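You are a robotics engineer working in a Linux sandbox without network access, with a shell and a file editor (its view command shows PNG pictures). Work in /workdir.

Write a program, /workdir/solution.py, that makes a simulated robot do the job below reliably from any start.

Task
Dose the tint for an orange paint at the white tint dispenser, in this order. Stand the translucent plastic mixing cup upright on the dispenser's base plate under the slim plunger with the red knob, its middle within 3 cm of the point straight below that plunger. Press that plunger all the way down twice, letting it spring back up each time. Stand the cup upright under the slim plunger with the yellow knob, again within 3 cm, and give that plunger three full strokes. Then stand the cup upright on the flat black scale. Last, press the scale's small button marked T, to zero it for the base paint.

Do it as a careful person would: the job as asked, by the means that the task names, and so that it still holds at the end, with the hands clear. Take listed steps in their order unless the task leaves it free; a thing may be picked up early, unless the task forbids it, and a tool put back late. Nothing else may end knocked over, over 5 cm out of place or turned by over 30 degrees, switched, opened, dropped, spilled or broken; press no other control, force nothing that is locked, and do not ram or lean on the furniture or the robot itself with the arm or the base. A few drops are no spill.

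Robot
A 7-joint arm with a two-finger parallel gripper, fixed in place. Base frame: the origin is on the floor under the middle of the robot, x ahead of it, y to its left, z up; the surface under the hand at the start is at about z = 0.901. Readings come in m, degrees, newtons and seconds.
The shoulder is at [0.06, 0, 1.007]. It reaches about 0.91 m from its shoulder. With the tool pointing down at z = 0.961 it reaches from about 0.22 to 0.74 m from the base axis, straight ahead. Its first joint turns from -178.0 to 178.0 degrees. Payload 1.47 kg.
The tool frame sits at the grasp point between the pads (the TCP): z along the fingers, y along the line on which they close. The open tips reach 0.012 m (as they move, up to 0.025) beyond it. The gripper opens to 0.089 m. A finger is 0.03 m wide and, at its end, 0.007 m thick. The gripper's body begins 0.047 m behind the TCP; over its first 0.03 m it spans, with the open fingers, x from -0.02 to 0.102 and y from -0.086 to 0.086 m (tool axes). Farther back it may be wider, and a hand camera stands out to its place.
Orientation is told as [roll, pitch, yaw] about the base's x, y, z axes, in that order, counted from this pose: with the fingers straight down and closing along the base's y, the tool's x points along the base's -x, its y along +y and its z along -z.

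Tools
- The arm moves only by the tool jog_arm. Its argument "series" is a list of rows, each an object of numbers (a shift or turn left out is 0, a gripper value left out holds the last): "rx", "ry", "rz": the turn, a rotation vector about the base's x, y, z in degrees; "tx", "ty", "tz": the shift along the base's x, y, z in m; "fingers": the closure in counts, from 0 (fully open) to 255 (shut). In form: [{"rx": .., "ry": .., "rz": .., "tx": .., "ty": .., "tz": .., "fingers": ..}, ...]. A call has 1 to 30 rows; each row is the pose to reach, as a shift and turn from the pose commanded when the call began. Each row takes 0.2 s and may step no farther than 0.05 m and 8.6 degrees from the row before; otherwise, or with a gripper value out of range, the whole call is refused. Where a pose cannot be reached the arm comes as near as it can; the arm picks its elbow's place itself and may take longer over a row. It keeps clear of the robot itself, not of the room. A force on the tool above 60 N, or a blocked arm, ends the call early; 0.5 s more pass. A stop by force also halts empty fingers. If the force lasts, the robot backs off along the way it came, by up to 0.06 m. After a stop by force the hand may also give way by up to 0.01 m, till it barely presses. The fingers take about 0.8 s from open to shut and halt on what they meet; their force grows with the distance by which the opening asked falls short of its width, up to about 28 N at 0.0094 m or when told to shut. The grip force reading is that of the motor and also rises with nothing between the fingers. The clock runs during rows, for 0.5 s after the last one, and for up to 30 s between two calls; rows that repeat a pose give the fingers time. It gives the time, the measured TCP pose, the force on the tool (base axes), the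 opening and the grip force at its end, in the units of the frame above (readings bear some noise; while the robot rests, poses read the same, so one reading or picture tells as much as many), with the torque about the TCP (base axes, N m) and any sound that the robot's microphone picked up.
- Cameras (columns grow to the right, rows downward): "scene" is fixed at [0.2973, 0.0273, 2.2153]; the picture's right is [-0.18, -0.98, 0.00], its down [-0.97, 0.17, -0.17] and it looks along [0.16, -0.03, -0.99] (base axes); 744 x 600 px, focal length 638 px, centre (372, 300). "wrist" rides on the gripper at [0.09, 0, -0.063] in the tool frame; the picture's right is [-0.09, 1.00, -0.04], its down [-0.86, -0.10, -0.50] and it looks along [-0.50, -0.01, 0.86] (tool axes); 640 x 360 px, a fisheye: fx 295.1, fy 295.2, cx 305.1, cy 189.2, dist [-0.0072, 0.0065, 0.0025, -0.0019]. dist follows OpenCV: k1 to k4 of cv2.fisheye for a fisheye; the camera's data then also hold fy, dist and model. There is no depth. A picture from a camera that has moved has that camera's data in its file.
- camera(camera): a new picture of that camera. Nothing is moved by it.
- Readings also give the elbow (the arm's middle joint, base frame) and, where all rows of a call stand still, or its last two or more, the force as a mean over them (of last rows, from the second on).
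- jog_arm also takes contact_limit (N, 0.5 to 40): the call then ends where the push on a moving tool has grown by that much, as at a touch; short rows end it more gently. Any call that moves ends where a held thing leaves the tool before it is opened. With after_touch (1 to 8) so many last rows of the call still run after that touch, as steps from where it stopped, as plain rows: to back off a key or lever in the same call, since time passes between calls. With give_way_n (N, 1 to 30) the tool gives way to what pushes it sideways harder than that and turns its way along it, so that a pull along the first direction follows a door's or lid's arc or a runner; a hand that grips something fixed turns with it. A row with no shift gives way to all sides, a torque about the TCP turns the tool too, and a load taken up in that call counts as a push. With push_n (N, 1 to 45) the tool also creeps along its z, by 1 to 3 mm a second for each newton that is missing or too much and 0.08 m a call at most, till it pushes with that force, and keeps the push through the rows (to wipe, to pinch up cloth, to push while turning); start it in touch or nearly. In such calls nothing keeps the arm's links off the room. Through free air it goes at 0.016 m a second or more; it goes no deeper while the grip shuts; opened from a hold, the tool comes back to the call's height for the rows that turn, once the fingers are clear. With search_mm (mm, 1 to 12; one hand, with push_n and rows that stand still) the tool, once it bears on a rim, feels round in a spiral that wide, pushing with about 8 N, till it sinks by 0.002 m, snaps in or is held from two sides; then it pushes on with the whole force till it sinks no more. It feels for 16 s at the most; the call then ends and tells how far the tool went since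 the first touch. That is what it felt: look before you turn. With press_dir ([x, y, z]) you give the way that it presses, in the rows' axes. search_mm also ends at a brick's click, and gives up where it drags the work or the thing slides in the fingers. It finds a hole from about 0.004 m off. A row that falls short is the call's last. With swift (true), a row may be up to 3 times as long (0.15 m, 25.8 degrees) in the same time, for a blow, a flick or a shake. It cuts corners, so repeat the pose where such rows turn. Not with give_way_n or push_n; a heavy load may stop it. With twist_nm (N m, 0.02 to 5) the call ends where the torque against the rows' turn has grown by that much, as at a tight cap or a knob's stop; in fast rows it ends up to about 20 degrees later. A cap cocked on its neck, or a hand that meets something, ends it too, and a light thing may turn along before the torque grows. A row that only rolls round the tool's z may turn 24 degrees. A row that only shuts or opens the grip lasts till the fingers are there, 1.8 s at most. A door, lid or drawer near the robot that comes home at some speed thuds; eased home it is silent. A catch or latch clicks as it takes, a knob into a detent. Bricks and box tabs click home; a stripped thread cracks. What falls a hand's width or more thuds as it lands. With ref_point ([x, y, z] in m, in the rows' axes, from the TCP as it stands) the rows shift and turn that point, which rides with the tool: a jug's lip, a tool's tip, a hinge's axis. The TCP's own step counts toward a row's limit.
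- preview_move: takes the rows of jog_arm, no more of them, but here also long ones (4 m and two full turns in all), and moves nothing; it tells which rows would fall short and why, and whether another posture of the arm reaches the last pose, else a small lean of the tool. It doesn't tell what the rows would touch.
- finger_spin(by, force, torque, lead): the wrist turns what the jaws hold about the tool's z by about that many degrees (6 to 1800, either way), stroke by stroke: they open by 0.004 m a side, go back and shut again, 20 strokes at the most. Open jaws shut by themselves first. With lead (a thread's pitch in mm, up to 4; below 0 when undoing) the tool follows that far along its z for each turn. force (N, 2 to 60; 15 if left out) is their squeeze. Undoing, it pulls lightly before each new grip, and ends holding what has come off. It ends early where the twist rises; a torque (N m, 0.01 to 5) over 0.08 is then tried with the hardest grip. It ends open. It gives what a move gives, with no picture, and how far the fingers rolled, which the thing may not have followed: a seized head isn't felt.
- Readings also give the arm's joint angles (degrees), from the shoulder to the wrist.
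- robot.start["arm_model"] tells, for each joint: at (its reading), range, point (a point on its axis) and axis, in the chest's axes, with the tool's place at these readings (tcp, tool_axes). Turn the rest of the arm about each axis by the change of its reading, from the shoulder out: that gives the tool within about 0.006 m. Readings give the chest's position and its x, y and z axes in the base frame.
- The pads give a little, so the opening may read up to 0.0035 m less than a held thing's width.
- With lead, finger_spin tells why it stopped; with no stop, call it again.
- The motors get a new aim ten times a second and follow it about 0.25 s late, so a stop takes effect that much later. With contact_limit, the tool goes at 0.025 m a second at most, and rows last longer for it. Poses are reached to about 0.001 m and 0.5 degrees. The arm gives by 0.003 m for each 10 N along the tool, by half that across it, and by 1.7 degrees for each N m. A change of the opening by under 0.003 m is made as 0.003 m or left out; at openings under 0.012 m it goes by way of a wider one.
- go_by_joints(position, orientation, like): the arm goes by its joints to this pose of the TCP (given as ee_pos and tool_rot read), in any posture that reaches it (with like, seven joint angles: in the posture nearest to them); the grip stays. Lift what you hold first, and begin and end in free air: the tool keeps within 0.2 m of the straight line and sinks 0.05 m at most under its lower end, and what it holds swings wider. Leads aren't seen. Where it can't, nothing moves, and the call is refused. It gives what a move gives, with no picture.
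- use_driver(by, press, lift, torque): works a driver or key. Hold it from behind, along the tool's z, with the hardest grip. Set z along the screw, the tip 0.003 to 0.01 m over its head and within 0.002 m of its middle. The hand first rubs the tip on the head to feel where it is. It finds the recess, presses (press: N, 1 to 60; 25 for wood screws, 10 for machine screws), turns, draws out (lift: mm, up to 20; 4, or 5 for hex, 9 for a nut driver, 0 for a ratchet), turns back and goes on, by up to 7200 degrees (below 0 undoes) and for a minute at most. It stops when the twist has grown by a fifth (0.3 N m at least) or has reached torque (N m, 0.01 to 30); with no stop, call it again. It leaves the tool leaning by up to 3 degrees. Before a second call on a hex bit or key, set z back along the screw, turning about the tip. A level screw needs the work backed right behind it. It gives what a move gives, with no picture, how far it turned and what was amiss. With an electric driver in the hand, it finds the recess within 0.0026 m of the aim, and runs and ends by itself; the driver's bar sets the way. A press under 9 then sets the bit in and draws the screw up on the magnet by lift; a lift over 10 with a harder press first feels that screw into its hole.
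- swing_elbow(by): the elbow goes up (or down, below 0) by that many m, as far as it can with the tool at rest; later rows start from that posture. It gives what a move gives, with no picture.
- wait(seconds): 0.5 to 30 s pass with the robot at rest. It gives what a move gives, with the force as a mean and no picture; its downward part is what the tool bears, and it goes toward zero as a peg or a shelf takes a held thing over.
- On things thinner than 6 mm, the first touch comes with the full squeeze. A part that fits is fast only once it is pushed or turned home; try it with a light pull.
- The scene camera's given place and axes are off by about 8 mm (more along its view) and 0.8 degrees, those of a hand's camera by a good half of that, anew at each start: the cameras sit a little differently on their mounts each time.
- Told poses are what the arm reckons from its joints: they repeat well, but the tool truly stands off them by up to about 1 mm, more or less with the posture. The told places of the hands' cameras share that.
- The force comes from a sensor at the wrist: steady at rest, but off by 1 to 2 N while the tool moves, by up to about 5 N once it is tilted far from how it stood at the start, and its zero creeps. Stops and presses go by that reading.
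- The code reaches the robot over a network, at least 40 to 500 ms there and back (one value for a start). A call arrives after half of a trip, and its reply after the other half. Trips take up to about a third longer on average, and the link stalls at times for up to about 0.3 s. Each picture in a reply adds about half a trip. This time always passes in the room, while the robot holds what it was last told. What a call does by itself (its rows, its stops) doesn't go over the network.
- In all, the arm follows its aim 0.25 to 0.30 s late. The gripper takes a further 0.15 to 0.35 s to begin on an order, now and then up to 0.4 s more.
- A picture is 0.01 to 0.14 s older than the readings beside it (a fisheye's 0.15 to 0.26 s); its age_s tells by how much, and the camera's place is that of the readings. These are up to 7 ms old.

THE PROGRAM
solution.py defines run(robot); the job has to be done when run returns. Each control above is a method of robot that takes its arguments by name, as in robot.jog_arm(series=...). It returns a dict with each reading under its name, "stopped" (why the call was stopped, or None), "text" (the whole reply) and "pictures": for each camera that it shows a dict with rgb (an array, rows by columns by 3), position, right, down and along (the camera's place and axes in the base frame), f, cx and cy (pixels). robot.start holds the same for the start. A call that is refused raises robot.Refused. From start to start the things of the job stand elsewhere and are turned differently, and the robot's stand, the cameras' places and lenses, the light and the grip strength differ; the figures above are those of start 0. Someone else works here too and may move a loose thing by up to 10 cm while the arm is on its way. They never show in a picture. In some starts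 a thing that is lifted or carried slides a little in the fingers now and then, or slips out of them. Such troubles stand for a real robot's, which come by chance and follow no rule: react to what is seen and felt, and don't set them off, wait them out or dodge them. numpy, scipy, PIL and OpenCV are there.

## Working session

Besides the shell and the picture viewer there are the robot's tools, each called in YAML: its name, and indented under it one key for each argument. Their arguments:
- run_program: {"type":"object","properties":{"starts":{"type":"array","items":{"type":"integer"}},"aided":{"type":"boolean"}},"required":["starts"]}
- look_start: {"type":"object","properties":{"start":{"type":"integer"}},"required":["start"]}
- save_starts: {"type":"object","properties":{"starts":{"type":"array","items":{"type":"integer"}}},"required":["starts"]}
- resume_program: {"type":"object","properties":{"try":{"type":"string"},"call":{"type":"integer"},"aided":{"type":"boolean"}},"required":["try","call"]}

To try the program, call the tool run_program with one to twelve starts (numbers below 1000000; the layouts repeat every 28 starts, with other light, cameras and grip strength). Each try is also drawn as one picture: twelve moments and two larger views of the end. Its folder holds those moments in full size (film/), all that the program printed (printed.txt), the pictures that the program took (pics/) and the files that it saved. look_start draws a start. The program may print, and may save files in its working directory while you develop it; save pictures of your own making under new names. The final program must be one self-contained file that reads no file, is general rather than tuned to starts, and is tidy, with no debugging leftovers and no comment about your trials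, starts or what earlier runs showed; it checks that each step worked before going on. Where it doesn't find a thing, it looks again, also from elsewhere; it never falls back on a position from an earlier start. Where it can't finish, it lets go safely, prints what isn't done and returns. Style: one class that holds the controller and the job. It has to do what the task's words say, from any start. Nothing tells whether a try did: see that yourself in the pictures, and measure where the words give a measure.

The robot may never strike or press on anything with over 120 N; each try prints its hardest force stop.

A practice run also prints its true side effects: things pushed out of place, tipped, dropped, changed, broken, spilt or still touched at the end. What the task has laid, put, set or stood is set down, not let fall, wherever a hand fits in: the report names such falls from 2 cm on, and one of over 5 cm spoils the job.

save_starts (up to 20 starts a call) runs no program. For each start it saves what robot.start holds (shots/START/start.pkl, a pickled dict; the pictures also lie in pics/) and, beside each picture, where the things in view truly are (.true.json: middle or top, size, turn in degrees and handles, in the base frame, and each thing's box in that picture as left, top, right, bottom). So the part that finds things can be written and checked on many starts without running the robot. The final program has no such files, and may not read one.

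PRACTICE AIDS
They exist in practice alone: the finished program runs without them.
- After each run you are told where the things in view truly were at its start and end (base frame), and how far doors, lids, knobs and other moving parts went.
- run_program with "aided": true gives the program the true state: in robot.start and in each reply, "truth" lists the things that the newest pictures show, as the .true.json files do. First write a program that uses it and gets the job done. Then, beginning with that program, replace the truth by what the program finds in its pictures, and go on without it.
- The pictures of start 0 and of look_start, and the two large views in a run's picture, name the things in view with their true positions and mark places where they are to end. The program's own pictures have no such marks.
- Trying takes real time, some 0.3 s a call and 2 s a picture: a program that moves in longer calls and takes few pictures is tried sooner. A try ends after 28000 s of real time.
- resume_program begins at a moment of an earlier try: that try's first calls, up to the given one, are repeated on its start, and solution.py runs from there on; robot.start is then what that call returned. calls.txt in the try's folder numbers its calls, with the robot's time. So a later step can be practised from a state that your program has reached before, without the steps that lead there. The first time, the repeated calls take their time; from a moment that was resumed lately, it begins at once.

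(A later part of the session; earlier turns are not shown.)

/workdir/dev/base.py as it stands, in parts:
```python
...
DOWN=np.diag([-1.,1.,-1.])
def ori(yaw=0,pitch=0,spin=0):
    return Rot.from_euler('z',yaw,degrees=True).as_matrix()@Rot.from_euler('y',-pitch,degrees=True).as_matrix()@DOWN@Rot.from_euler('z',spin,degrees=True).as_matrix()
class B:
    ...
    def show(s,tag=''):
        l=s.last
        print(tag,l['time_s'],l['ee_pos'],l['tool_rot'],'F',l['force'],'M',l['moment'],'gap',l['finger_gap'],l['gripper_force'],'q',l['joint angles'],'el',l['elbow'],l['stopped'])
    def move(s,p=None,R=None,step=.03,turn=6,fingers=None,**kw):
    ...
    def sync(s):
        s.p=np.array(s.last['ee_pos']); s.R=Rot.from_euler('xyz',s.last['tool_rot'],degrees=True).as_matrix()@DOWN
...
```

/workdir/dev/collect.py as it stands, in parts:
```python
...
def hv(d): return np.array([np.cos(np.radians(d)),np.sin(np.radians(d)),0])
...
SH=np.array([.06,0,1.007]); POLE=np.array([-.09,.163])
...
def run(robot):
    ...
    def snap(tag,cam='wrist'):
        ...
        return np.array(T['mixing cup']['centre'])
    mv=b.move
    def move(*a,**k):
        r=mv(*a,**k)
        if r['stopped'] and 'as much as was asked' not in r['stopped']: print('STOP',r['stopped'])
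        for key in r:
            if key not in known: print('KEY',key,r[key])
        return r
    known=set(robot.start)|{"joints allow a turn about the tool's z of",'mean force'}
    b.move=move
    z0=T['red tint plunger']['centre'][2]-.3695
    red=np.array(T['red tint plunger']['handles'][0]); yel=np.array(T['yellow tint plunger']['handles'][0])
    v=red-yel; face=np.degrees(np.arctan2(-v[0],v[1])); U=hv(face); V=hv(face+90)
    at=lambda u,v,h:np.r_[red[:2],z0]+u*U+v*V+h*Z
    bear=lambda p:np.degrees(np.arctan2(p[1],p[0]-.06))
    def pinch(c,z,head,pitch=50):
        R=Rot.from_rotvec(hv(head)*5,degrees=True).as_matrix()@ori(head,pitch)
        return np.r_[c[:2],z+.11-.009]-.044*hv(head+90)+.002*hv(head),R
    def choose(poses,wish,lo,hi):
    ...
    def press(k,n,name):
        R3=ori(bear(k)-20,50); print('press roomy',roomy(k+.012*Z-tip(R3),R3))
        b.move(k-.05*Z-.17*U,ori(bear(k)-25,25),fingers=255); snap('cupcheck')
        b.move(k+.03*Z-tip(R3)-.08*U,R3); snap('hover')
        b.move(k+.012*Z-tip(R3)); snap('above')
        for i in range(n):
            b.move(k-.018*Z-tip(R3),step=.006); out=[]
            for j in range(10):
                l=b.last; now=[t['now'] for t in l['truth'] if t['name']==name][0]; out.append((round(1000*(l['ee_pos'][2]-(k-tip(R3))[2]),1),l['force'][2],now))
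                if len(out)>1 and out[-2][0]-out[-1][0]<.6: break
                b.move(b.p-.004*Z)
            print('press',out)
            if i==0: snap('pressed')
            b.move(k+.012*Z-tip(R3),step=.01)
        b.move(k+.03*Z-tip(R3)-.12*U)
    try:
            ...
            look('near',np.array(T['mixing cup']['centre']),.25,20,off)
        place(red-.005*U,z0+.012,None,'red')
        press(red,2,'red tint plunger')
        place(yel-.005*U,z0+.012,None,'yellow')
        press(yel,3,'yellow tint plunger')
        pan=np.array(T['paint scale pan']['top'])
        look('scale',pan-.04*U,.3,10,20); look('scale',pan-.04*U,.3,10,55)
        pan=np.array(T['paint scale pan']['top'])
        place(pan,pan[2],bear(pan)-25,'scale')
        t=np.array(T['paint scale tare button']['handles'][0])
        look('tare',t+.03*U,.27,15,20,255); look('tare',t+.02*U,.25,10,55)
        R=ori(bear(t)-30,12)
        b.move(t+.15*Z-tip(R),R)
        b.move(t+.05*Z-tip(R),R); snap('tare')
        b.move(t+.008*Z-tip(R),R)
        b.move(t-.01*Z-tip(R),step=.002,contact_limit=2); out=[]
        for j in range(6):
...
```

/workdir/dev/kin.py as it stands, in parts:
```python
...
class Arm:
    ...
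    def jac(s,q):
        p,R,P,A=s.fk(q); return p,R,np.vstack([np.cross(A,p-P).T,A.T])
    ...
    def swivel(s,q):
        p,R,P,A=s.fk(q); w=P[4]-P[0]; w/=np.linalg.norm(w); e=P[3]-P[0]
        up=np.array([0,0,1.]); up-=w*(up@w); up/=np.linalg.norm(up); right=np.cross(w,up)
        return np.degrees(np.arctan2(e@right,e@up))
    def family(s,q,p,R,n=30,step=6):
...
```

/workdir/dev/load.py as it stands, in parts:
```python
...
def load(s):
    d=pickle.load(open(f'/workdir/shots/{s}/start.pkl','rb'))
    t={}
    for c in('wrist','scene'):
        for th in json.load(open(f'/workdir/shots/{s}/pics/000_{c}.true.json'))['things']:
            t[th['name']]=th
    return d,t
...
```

```bash
cd /workdir; d=$(ls -d runs/* | tail -1); echo $d; head -5 $d/printed.txt
```

```text
runs/010_start8
touch 50.3 [  0.   -0.7 -13.4] [0.1, -50.3, 16.3] [-0.9, -0.5, 1.7] None [-0.0] stopped in row 6: the force on the tool changed by as much as was asked; the commanded pose now lies on the row's line, as far along as the tool got {'stopped in row 6': "the force on the tool changed by as much as was asked; the commanded pose now lies on the row's line, as far along as the tool got"}
15 51.8 [ -0.1  -0.8 -18.1] [0.8, -50.8, 15.8] [2.5, 2.2, 11.1] [1.58, 1.47, 8.05] [0.0041] None {}
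25 53.4 [ -0.3  -1.3 -22.2] [1.4, -51.6, 15.4] [3.1, 1.3, 20.7] [3.01, 1.76, 17.59] [0.0081] None {}
35 54.9 [ -1.   -1.7 -26.8] [2.2, -52.7, 14.8] [5.6, 3.0, 31.0] [4.75, 2.28, 27.23] [0.0125] None {}
45 56.5 [ -1.2  -1.9 -30.6] [3.0, -53.7, 14.2] [8.2, 4.3, 40.5] [7.23, 3.55, 37.3] [0.016] None {}
```

```bash
cd /workdir; for s in 8 7 12; do echo S$s; grep -E "^(above|press )" runs/009_start$s/printed.txt | grep -v roomy| sed 's/np.float64//g; s/CUP.* q/q/' | python3 -c "
import sys
for l in sys.stdin:
    if l.startswith('press'):
        v=eval(l[6:]); print('   n',len(v),'last cmd',-18-4*(len(v)-1),v[-2:])
    else: print(l.strip())
"; grep -E "^pressed" runs/009_start$s/printed.txt | sed 's/CUP.* q/q/'; done
```

```text
S8
above 48.3 q [68, -5, -23, 87, -29, 54, -144] el [0.09, 0.01, 1.3] yaw -25 err 0.001
   n 10 last cmd -54 [(-16.2, 36.2, 0.0148), (-17.5, 39.0, 0.0159)]
   n 8 last cmd -46 [(-18.2, 38.5, 0.0157), (-6.8, 12.1, 0.0043)]
pressed 60.1 q [66, -10, -21, 99, -36, 43, -136] el [0.08, -0.01, 1.3] yaw -28 err 0.000
S7
above 55.8 q [41, 16, 49, 66, -42, 62, -142] el [0.12, 0.1, 1.28] yaw 8 err 0.001
   n 10 last cmd -54 [(-16.6, 32.1, 0.016), (-16.7, 36.4, 0.016)]
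   n 10 last cmd -54 [(-16.6, 32.0, 0.016), (-16.7, 36.4, 0.016)]
above 118.0 q [32, 1, 37, 80, -26, 55, -147] el [0.08, 0.05, 1.3] yaw -2 err 0.001
   n 10 last cmd -54 [(-15.7, 32.2, 0.0153), (-16.6, 35.5, 0.016)]
   n 7 last cmd -42 [(-17.4, 33.4, 0.0159), (-17.6, 36.9, 0.016)]
   n 7 last cmd -42 [(-17.3, 33.3, 0.0158), (-17.6, 36.9, 0.016)]
pressed 67.9 q [34, 8, 48, 82, -39, 47, -137] el [0.1, 0.07, 1.29] yaw 7 err 0.037
pressed 131.7 q [30, -6, 35, 94, -25, 41, -144] el [0.06, 0.03, 1.3] yaw -3 err 0.000
S12
above 42.1 q [94, -22, -84, 75, -58, 70, -134] el [0.12, -0.1, 1.28] yaw 2 err 0.001
   n 9 last cmd -50 [(-17.2, 41.3, 0.016), (-17.3, 46.9, 0.016)]
   n 9 last cmd -50 [(-17.3, 41.1, 0.016), (-17.4, 47.1, 0.016)]
above 87.4 q [69, -26, -66, 82, -62, 73, -131] el [0.07, -0.12, 1.28] yaw -9 err 0.001
   n 9 last cmd -50 [(-17.4, 43.5, 0.016), (-17.5, 48.8, 0.016)]
   n 9 last cmd -50 [(-17.3, 44.1, 0.016), (-17.4, 49.0, 0.016)]
   n 8 last cmd -46 [(-16.6, 38.4, 0.0152), (-17.2, 44.3, 0.016)]
pressed 50.2 q [80, -23, -74, 87, -62, 62, -127] el [0.09, -0.11, 1.28] yaw 0 err 0.033
pressed 95.5 q [62, -30, -60, 93, -68, 67, -124] el [0.04, -0.13, 1.27] yaw -11 err 0.033
```

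```bash
cd /workdir; grep -n " 55.8 s" runs/009_start7/calls.txt
cat dev/base.py > solution.py; cat >> solution.py <<'E'
def run(robot):
    b=B(robot); k=np.array([0.272, 0.632, 1.277]); Z=np.array([0,0,1.]); out=[]
    bear=np.degrees(np.arctan2(k[1],k[0]-.06)); tip=lambda R:R@np.array([.015,0,.025])
    for pitch,off,like in[(50,20,None),(42,12,None),(50,12,[160,-45,-70,65,-80,90,-140]),(42,5,None),(42,-10,None),(45,-10,[170,-70,-50,65,-110,110,-140]),(55,0,None),(65,10,None)]:
        R=ori(bear-off,pitch)
        if like:
            back=k-tip(R)+.03*Z-.12*np.array([np.cos(np.radians(bear)),np.sin(np.radians(bear)),0])
            b.move(back)
            try: b.last=robot.go_by_joints(position=back.tolist(),orientation=Rot.from_matrix(R@DOWN).as_euler('xyz',degrees=True).tolist(),like=like); b.sync(); b.show('gbj')
            except robot.Refused as e: print(e)
        b.move(k+.012*Z-tip(R),R); q0=b.last['joint angles']; f0=np.array(b.last['force'])
        b.move(k-.03*Z-tip(R),step=.007); l=b.last
        Rm=Rot.from_euler('xyz',l['tool_rot'],degrees=True).as_matrix()@DOWN
        out.append((l['joint angles'],l['force']-f0,l['ee_pos']-b.p,Rot.from_matrix(Rm@b.R.T).as_rotvec()))
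        print(pitch,off,q0,l['elbow'],l['force'],np.round(1000*(l['ee_pos']-b.p)[2]/l['force'][2],3),'reach' in l['text'])
        b.move(k+.02*Z-tip(R),step=.01)
    pickle.dump(out,open('stiff.pkl','wb'))
E
```

```text
33:33 55.8 s jog_arm
```

resume_program:
  try: "009_start7"
  call: 33
  aided: true

```text
start 7: the program ran to its end; ended at 120 s after 28 calls; force stops 0; side effects: none; picture: runs/011_start7/film.png
truly, at the start (base frame, m): mixing cup middle [0.247, 0.346, 0.953], turned -114.0 degrees; tint dispenser stand top [0.404, 0.509, 0.91], turned -46.0 degrees; red tint plunger middle [0.272, 0.632, 1.267], slid to -0.0 (shut 0.0, open 0.016); yellow tint plunger middle [0.355, 0.545, 1.267], slid to -0.0 (shut 0.0, open 0.016); paint scale pan top [0.035, 0.611, 0.916], turned -47.0 degrees; paint scale tare button middle [-0.004, 0.5, 0.917], slid to -0.0 (shut 0.0, open 0.002); eggshell paint tin middle [0.441, 0.122, 0.962], turned -11.0 degrees; paint tin lid middle [0.371, 0.25, 1.008], turned -75.0 degrees; white base tin middle [0.371, 0.25, 0.951], turned -75.0 degrees; paint shaker door middle [0.67, -0.07, 1.143], turned to 0.0 degrees (shut 0.0, open 105.0); black tint plunger middle [0.521, 0.372, 1.267], slid to -0.0 (shut 0.0, open 0.016); paddle stick middle [0.202, 0.271, 0.9], turned -46.0 degrees; blue tint plunger middle [0.438, 0.459, 1.267], slid to -0.0 (shut 0.0, open 0.016)
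truly, at the end (base frame, m): tint dispenser stand top [0.404, 0.509, 0.91], turned -46.0 degrees; red tint plunger middle [0.272, 0.632, 1.267], slid to -0.0 (shut 0.0, open 0.016); yellow tint plunger middle [0.355, 0.545, 1.267], slid to -0.0 (shut 0.0, open 0.016); paint scale pan top [0.035, 0.611, 0.916], turned -47.0 degrees; paint scale tare button middle [-0.004, 0.5, 0.917], slid to -0.0 (shut 0.0, open 0.002); blue tint plunger middle [0.438, 0.459, 1.267], slid to -0.0 (shut 0.0, open 0.016); black tint plunger middle [0.521, 0.372, 1.267], slid to -0.0 (shut 0.0, open 0.016); label printer print button middle [0.184, 0.838, 1.004], slid to -0.0 (shut 0.0, open 0.004); label printer plug middle [0.377, 0.955, 1.152], turned -46.0 degrees; label printer power switch middle [0.129, 0.896, 1.001], turned to -12.0 degrees (shut -12.0, open 12.0)
truly, parts that move: red tint plunger slides from 0 (shut) to 16 (open) mm: -0 at the start, -0 to 11.3 on the way, -0 at the end; yellow tint plunger slides from 0 (shut) to 16 (open) mm: -0 at the start, -0 to -0 on the way, -0 at the end; paint scale tare button slides from 0 (shut) to 2 (open) mm: -0 at the start, -0 to -0 on the way, -0 at the end; paint shaker door turns from 0 (shut) to 105 (open) degrees: 0 at the start, 0 to 0 on the way, 0 at the end; black tint plunger slides from 0 (shut) to 16 (open) mm: -0 at the start, -0 to -0 on the way, -0 at the end; blue tint plunger slides from 0 (shut) to 16 (open) mm: -0 at the start, -0 to -0 on the way, -0 at the end; label printer print button slides from 0 (shut) to 4 (open) mm: -0 at the start, -0 to -0 on the way, -0 at the end; label printer power switch turns from -12 (shut) to 12 (open) degrees: -12 at the start, -12 to -12 on the way, -12 at the end
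50 20 [39.6, 15.2, 48.9, 67.3, -40.4, 60.6, -142.0] [0.108, 0.0811, 1.289] [3.1, 5.4, 20.1] 1.017 False
42 12 [45.1, 24.3, 50.5, 51.0, -37.4, 73.4, -154.9] [0.133, 0.1029, 1.276] [2.9, 6.5, 20.6] 0.98 False
gbj 73.7 [0.229, 0.5103, 1.3344] [-0.2, -50.0, 59.5] F [-1.0, -0.8, -3.6] M [0.44, -0.29, -0.06] gap 0.0 22.8 q [153.5, -29.5, -50.0, 91.0, -55.8, 68.9, -138.2] el [0.181, -0.015, 1.279] None
50 12 [77.2, 8.9, -2.6, 71.7, -14.9, 51.3, -160.5] [0.0802, 0.0759, 1.2939] [1.6, 6.3, 16.2] 1.391 False
42 5 [72.5, 17.7, 0.7, 54.1, -5.1, 66.4, -173.1] [0.0931, 0.103, 1.2841] [2.0, 8.0, 17.3] 1.271 False
42 -10 [29.6, 32.7, 76.3, 51.1, -38.8, 73.5, -175.3] [0.192, 0.0939, 1.2571] [3.1, 7.5, 21.3] 0.91 False
gbj 104.3 [0.2328, 0.512, 1.3349] [0.1, -44.9, 81.3] F [-1.2, -0.6, -3.7] M [0.45, -0.18, -0.1] gap 0.0 22.7 q [175.0, -47.6, -51.5, 83.1, -61.7, 81.3, -157.6] el [0.2569, 0.0241, 1.229] None
45 -10 [175.5, -23.2, -83.1, 74.9, -27.5, 61.5, -175.4] [0.174, 0.044, 1.2781] [-0.9, -0.7, -3.8] -0.0 True
55 0 [175.6, -17.3, -90.1, 79.5, -22.9, 50.3, -172.9] [0.1502, 0.045, 1.2871] [-0.9, -0.7, -4.4] -0.0 True
65 10 [154.8, -3.1, -79.9, 93.5, -32.0, 25.3, -147.6] [0.0941, 0.0368, 1.3001] [-0.7, -0.5, 19.3] 1.044 False
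```

```bash
cd /workdir/dev; cat > stiff.py <<'E'
from kin import *; from load import *
from scipy.optimize import nnls
np.set_printoptions(suppress=True,precision=3,linewidth=150)
a=Arm(load(7)[0])
D=[x for x in pickle.load(open('../runs/011_start7/stiff.pkl','rb')) if x[1][2]>5]
E=lambda e:Rot.from_euler('xyz',e,degrees=True)
D+=[([96.0,-19.5,-62.9,87.9,-53.0,69.9,-127.4],np.array((0.8,-2.3,28.9)),np.array((-0.0007,-0.0002,0.0179)),(E((1.0,-46.6,-19.0))*E((0.1,-45.0,-18.5)).inv()).as_rotvec()),
 ([86.3, -40.3, -47.8, 145.8, -40.1, 61.9, -122.7],np.array([-1.7,-.9,11.4]),np.array([0,0,.0073]),(E((-.1,-9.6,6.0))*E((0,-10,5.8)).inv()).as_rotvec())]
A=[];y=[]
for q,F,dp,dr in D:
    p,R,J=a.jac(np.array(q)); w=np.r_[F,np.cross(R@[.015,0,.025],F)]; tau=J.T@w; W=np.array([1,1,1,.3,.3,.3])
    A.append(W[:,None]*J*tau); y.append(W*np.r_[dp,dr])
c,_=nnls(np.vstack(A),np.hstack(y)); print('deg/Nm',np.degrees(c))
for Ai,yi in zip(A,y): print((1000*Ai@c).round(1),(1000*yi).round(1))
def comp(q):
    p,R,J=a.jac(np.array(q,float)); F=np.array([0,0,1.]); tau=J.T@np.r_[F,np.cross(R@[.015,0,.025],F)]; return 1000*(J[2]*c*tau)
for q in([66,-10,-21,99,-36,43,-136],[34,8,48,82,-39,47,-137],[80,-23,-74,87,-62,62,-127]): print(comp(q),comp(q).sum())
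E
python3 stiff.py
```

```text
deg/Nm [0.088 0.054 0.14  0.107 0.163 0.113 3.735]
[-0.3 -1.1 21.7 11.7 -5.5  0.1] [ 0.2 -1.3 20.4 13.1 -6.3  1.7]
[-0.3 -1.1 20.8 12.2 -4.8 -0.3] [ 0.1 -1.5 20.2 12.5 -3.5 -0.2]
[-0.5 -2.  22.3 12.5 -3.8  0.5] [-0.8 -2.2 22.5 13.  -4.7  0.4]
[-0.8 -1.7 21.7 12.7 -4.1  0.1] [-0.7 -2.2 22.  13.4 -4.6 -0.8]
[-0.8 -0.3 19.3 12.1 -2.6  0.1] [-1.2 -0.8 19.4 11.9 -1.8 -0.3]
[-0.2  0.3 19.7 11.1 -1.9  1.7] [-0.  -1.4 20.1 12.2 -2.9  2.7]
[  1.3  -0.4  17.4   2.3 -10.9   1.1] [-0.7 -0.2 17.9  0.4 -9.   0.8]
[ 2.   2.   4.2  2.2 -2.4  0.4] [ 0.   0.   7.3 -0.7  2.   1. ]
[0.    0.251 0.006 0.626 0.011 0.08  0.   ] 0.9736393976541126
[0.    0.256 0.008 0.604 0.015 0.077 0.   ] 0.9596798417778867
[-0.     0.014  0.136  0.439  0.04   0.057  0.   ] 0.6856265370597416
```

```bash
cd /workdir/dev; cat > st2.py <<'E'
exec(open('stiff.py').read().replace('print','(lambda *a:0)').replace('np.set_(lambda *a:0)options','np.set_printoptions'))
for r,pitch,off in[(.666,50,20),(.666,42,20),(.666,55,40),(.6,40,20),(.6,50,20),(.55,40,20)]:
    R=ori(-off,pitch); p=np.array([.06+r,0,1.265])-R@[.015,0,.025]
    q=a.ik(np.array([100,-30,-60,80,-60,70,-130.]),p,R,200); print(r,pitch,off)
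    F=[q for q in a.family(q,p,R,n=25,step=6)]
    for sw in(0,30,45,60,75,90):
        q=min(F,key=lambda q:abs(a.swivel(q)-sw)); print('  ',round(a.swivel(q)),q.round(),a.fk(q)[2][3],comp(q).sum().round(2))
E
python3 st2.py; cd ..
cat dev/base.py > solution.py; cat >> solution.py <<'E'
def run(robot):
    b=B(robot); p=b.p.copy(); R=b.R.copy(); Z=np.array([0,0,1.]); b.show()
    for by in(-.03,-.03,-.03):
        b.last=robot.swing_elbow(by=by); b.show('swing'); print({k:v for k,v in b.last.items() if k not in robot.start})
        f0=np.array(b.last['force']); b.move(p-.04*Z,step=.007); l=b.last
        print('   ',l['joint angles'],l['elbow'],l['force'],np.round(1000*(l['ee_pos']-b.p)[2]/(l['force']-f0)[2],3),'reach' in l['text'])
        b.move(p,step=.01)
E
```

```text
0.666 50 20
   0 [ 186.   -9. -181.   75.  -25.   52. -147.] [0.156 0.01  1.288] 1.09
   28 [ 131.  -21. -106.   73.  -54.   63. -135.] [ 0.176 -0.056  1.275] 0.8
   44 [ 128.  -30.  -91.   72.  -68.   71. -131.] [ 0.193 -0.084  1.259] 0.74
   61 [ 130.  -40.  -79.   71.  -83.   80. -129.] [ 0.217 -0.106  1.237] 0.71
   75 [ 133.  -48.  -70.   71.  -94.   88. -129.] [ 0.237 -0.117  1.216] 0.7
   88 [ 137.  -55.  -62.   71. -105.   95. -130.] [ 0.258 -0.121  1.194] 0.69
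0.666 42 20
   1 [ 184.  -17. -178.   59.  -19.   66. -153.] [0.196 0.012 1.272] 1.02
   29 [ 150.  -25. -123.   57.  -47.   74. -143.] [ 0.21  -0.035  1.262] 0.83
   47 [ 144.  -33. -102.   55.  -63.   81. -139.] [ 0.225 -0.056  1.248] 0.71
   59 [ 143.  -38.  -91.   55.  -74.   87. -137.] [ 0.237 -0.067  1.237] 0.65
   77 [ 145.  -46.  -76.   54.  -90.   95. -136.] [ 0.255 -0.075  1.219] 0.6
   90 [ 147.  -52.  -66.   55. -102.  101. -137.] [ 0.269 -0.077  1.204] 0.59
0.666 55 40
   0 [ 192.  -15. -179.   67.  -46.   66. -120.] [0.183 0.028 1.276] 1.0
   31 [ 151.  -25. -115.   65.  -73.   80. -113.] [ 0.209 -0.028  1.263] 0.8
   45 [ 146.  -33.  -99.   64.  -86.   88. -112.] [ 0.226 -0.048  1.249] 0.71
   62 [ 146.  -42.  -84.   65. -100.   97. -113.] [ 0.247 -0.063  1.229] 0.65
   75 [ 148.  -49.  -75.   65. -112.  103. -114.] [ 0.265 -0.07   1.211] 0.63
   92 [ 152.  -58.  -63.   66. -128.  111. -118.] [ 0.289 -0.07   1.184] 0.64
0.6 40 20
   0 [ 187.   -3. -181.   76.  -18.   65. -152.] [0.127 0.007 1.297] 0.94
   31 [ 116.  -20.  -89.   74.  -47.   75. -139.] [ 0.151 -0.065  1.283] 0.62
   44 [ 119.  -28.  -81.   73.  -58.   82. -135.] [ 0.168 -0.089  1.27 ] 0.6
   58 [ 122.  -36.  -73.   72.  -70.   89. -132.] [ 0.188 -0.108  1.253] 0.58
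   77 [ 129.  -46.  -63.   71.  -85.   99. -130.] [ 0.218 -0.123  1.227] 0.57
   91 [ 134.  -53.  -56.   71.  -96.  107. -130.] [ 0.242 -0.125  1.206] 0.56
0.6 50 20
   0 [   5.   -5.    1.   91.  -26.   50. -145.] [0.086 0.003 1.303] 1.02
   31 [  94.  -22.  -68.   88.  -57.   64. -130.] [ 0.115 -0.085  1.287] 0.66
   44 [ 103.  -30.  -67.   88.  -67.   72. -127.] [ 0.135 -0.114  1.271] 0.66
   62 [ 112.  -41.  -63.   87.  -81.   83. -124.] [ 0.169 -0.144  1.243] 0.67
   75 [ 119.  -50.  -58.   87.  -91.   92. -123.] [ 0.198 -0.158  1.218] 0.67
   89 [ 126.  -57.  -52.   87. -102.  101. -124.] [ 0.227 -0.162  1.192] 0.67
0.55 40 20
   0 [   4.   -7.    2.   87.  -18.   64. -151.] [0.074 0.003 1.304] 0.89
   31 [  88.  -21.  -61.   85.  -46.   75. -136.] [ 0.103 -0.082  1.29 ] 0.57
   43 [  98.  -28.  -62.   84.  -56.   82. -132.] [ 0.122 -0.109  1.277] 0.56
   62 [ 109.  -39.  -59.   83.  -70.   92. -128.] [ 0.156 -0.138  1.252] 0.55
   75 [ 117.  -47.  -54.   82.  -81.  101. -126.] [ 0.186 -0.151  1.231] 0.55
   89 [ 125.  -54.  -49.   82.  -91.  109. -125.] [ 0.216 -0.155  1.208] 0.54
```

resume_program:
  try: "009_start8"
  call: 34

```text
start 8: the program ran to its end; ended at 65 s after 9 calls; force stops 0; side effects: none; picture: runs/012_start8/film.png
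truly, at the start (base frame, m): mixing cup middle [0.411, 0.414, 0.946], turned -69.0 degrees; tint dispenser stand top [0.665, 0.226, 0.903], turned -49.0 degrees; red tint plunger middle [0.54, 0.355, 1.261], slid to -0.0 (shut 0.0, open 0.016); yellow tint plunger middle [0.619, 0.264, 1.261], slid to -0.0 (shut 0.0, open 0.016); paint scale pan top [0.218, 0.435, 0.909], turned -51.0 degrees; paint scale tare button middle [0.172, 0.327, 0.91], slid to -0.0 (shut 0.0, open 0.002); paint tin lid middle [0.53, 0.08, 1.002], turned -53.0 degrees; paddle stick middle [0.378, 0.098, 0.894], turned -52.0 degrees; white base tin middle [0.531, 0.081, 0.945], turned -53.0 degrees; blue tint plunger middle [0.697, 0.174, 1.261], slid to -0.0 (shut 0.0, open 0.016); eggshell paint tin middle [0.601, -0.073, 0.955], turned -65.0 degrees; air vent cover middle [0.269, 0.277, 0.901], turned -137.0 degrees
truly, at the end (base frame, m): mixing cup middle [0.542, 0.352, 0.958], turned -77.0 degrees; tint dispenser stand top [0.665, 0.226, 0.903], turned -49.0 degrees; red tint plunger middle [0.54, 0.355, 1.261], slid to -0.0 (shut 0.0, open 0.016); yellow tint plunger middle [0.619, 0.264, 1.261], slid to -0.0 (shut 0.0, open 0.016); paint scale pan top [0.218, 0.435, 0.909], turned -51.0 degrees; paint scale tare button middle [0.172, 0.327, 0.91], slid to -0.0 (shut 0.0, open 0.002); blue tint plunger middle [0.697, 0.174, 1.261], slid to -0.0 (shut 0.0, open 0.016); black tint plunger middle [0.776, 0.083, 1.261], slid to -0.0 (shut 0.0, open 0.016); label printer plug middle [0.663, 0.672, 1.145], turned -49.0 degrees; label printer print button middle [0.463, 0.566, 0.997], slid to -0.0 (shut 0.0, open 0.004); paint tin lid middle [0.53, 0.08, 1.002], turned -53.0 degrees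; matt emulsion tester pot middle [0.652, 0.528, 1.68], turned -47.0 degrees; label printer power switch middle [0.411, 0.627, 0.994], turned to -12.0 degrees (shut -12.0, open 12.0); label printer lid middle [0.508, 0.658, 0.983], turned to -0.0 degrees (shut 0.0, open 100.0); matt emulsion tester pot middle [0.596, 0.6, 1.68], turned -54.0 degrees
truly, parts that move: red tint plunger slides from 0 (shut) to 16 (open) mm: -0 at the start, -0 to 10.8 on the way, -0 at the end; yellow tint plunger slides from 0 (shut) to 16 (open) mm: -0 at the start, -0 to -0 on the way, -0 at the end; paint scale tare button slides from 0 (shut) to 2 (open) mm: -0 at the start, -0 to -0 on the way, -0 at the end; blue tint plunger slides from 0 (shut) to 16 (open) mm: -0 at the start, -0 to -0 on the way, -0 at the end; black tint plunger slides from 0 (shut) to 16 (open) mm: -0 at the start, -0 to -0 on the way, -0 at the end; label printer print button slides from 0 (shut) to 4 (open) mm: -0 at the start, -0 to -0 on the way, -0 at the end; label printer power switch turns from -12 (shut) to 12 (open) degrees: -12 at the start, -12 to -12 on the way, -12 at the end; label printer lid turns from 0 (shut) to 100 (open) degrees: -0 at the start, -0 to -0 on the way, -0 at the end
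 48.3 [0.5306, 0.3518, 1.3118] [0.0, -50.0, 16.4] F [-0.5, 0.2, 0.2] M [-0.02, -0.02, -0.04] gap 0.0 23.3 q [68.4, -4.9, -23.4, 87.3, -28.8, 54.0, -144.3] el [0.0879, 0.014, 1.303] None
swing 50.3 [0.5303, 0.3521, 1.3112] [0.0, -50.0, 16.5] F [-0.5, 0.0, 0.1] M [0.0, -0.03, -0.02] gap 0.0 22.9 q [139.2, -27.2, -68.0, 84.1, -64.1, 72.2, -129.0] el [0.1802, -0.0389, 1.2771] None
{}
    [134.3, -29.8, -64.3, 91.5, -68.0, 68.6, -124.4] [0.182, -0.0569, 1.272] [1.7, -2.2, 25.4] 0.613 False
swing 56.0 [0.5309, 0.3525, 1.3107] [0.0, -50.0, 16.4] F [-0.4, -0.2, -0.2] M [0.02, -0.05, 0.0] gap 0.0 22.4 q [149.5, -39.2, -62.9, 83.3, -79.5, 83.8, -125.8] el [0.2269, -0.044, 1.2491] None
{}
    [145.3, -42.0, -60.7, 91.0, -82.5, 80.8, -121.4] [0.2319, -0.0631, 1.2421] [4.8, 1.0, 26.6] 0.571 False
swing 60.9 [0.5308, 0.3518, 1.3104] [0.0, -50.0, 16.4] F [-0.6, -0.2, 0.1] M [0.02, -0.04, -0.01] gap 0.0 22.6 q [157.4, -48.7, -56.8, 83.2, -91.8, 94.2, -125.2] el [0.263, -0.0369, 1.2221] None
{}
    [152.7, -51.1, -56.1, 91.2, -93.0, 90.6, -120.9] [0.2661, -0.058, 1.2139] [7.3, 2.4, 27.1] 0.548 False
```

```bash
cd /workdir; python3 - <<'E'
s=open('dev/collect.py').read()
s=s.replace("+.002*hv(head),R","-.002*hv(head),R")
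s=s.replace("        r=mv(*a,**k)\n","        if np.linalg.norm(b.last['force'])<5 and np.linalg.norm(b.p-b.last['ee_pos'])>.005: print('resync'); b.sync()\n        r=mv(*a,**k)\n")
s=s.replace("""'mean force'}""","""'mean force','stops so far'}""")
s=s.replace("        b.move(k+.012*Z-tip(R3)); snap('above')\n","""        b.move(k+.025*Z-tip(R3))
        def swivel():
            w=b.p-.247*b.R[:,2]+.06*b.R[:,0]-SH; w/=np.linalg.norm(w); up=Z-w*w[2]; up/=np.linalg.norm(up); e=b.last['elbow']-SH
            return round(np.degrees(np.arctan2(e@np.cross(w,up),e@up)))
        sw=[swivel()]
        while abs(sw[-1])<42 and len(sw)<4:
            b.last=robot.swing_elbow(by=-.02); sw.append(swivel())
        b.move(k+.012*Z-tip(R3)); snap('above'); print('swivel',sw,swivel())
        deep=k-.018*Z-tip(R3)
""")
s=s.replace("b.move(k-.018*Z-tip(R3),step=.006); out=[]","b.move(deep,step=.006); out=[]").replace("            print('press',out)\n","            print('press',out); deep=b.p+.004*Z\n")
s=s.replace("        b.move(k+.03*Z-tip(R3)-.12*U)","        b.move(k+.03*Z-tip(R3)-.13*U)")
s=s.replace("bear(pan)-25","bear(pan)-38")
open('dev/collect.py','w').write(s)
E
sed -i 's/if seenp in(0,2) or v\[-1\]\[2\]<.0159: print(.  press.,v\[-3:\])/if seenp in(0,) or v[-1][2]<.0159: print("  press",v[-2:])/; s/elif l.startswith(.tare.): .*/elif l.startswith("tare"): pass/' dev/summ0.py
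cat dev/base.py dev/collect.py > solution.py
```

```text
(no output)
```

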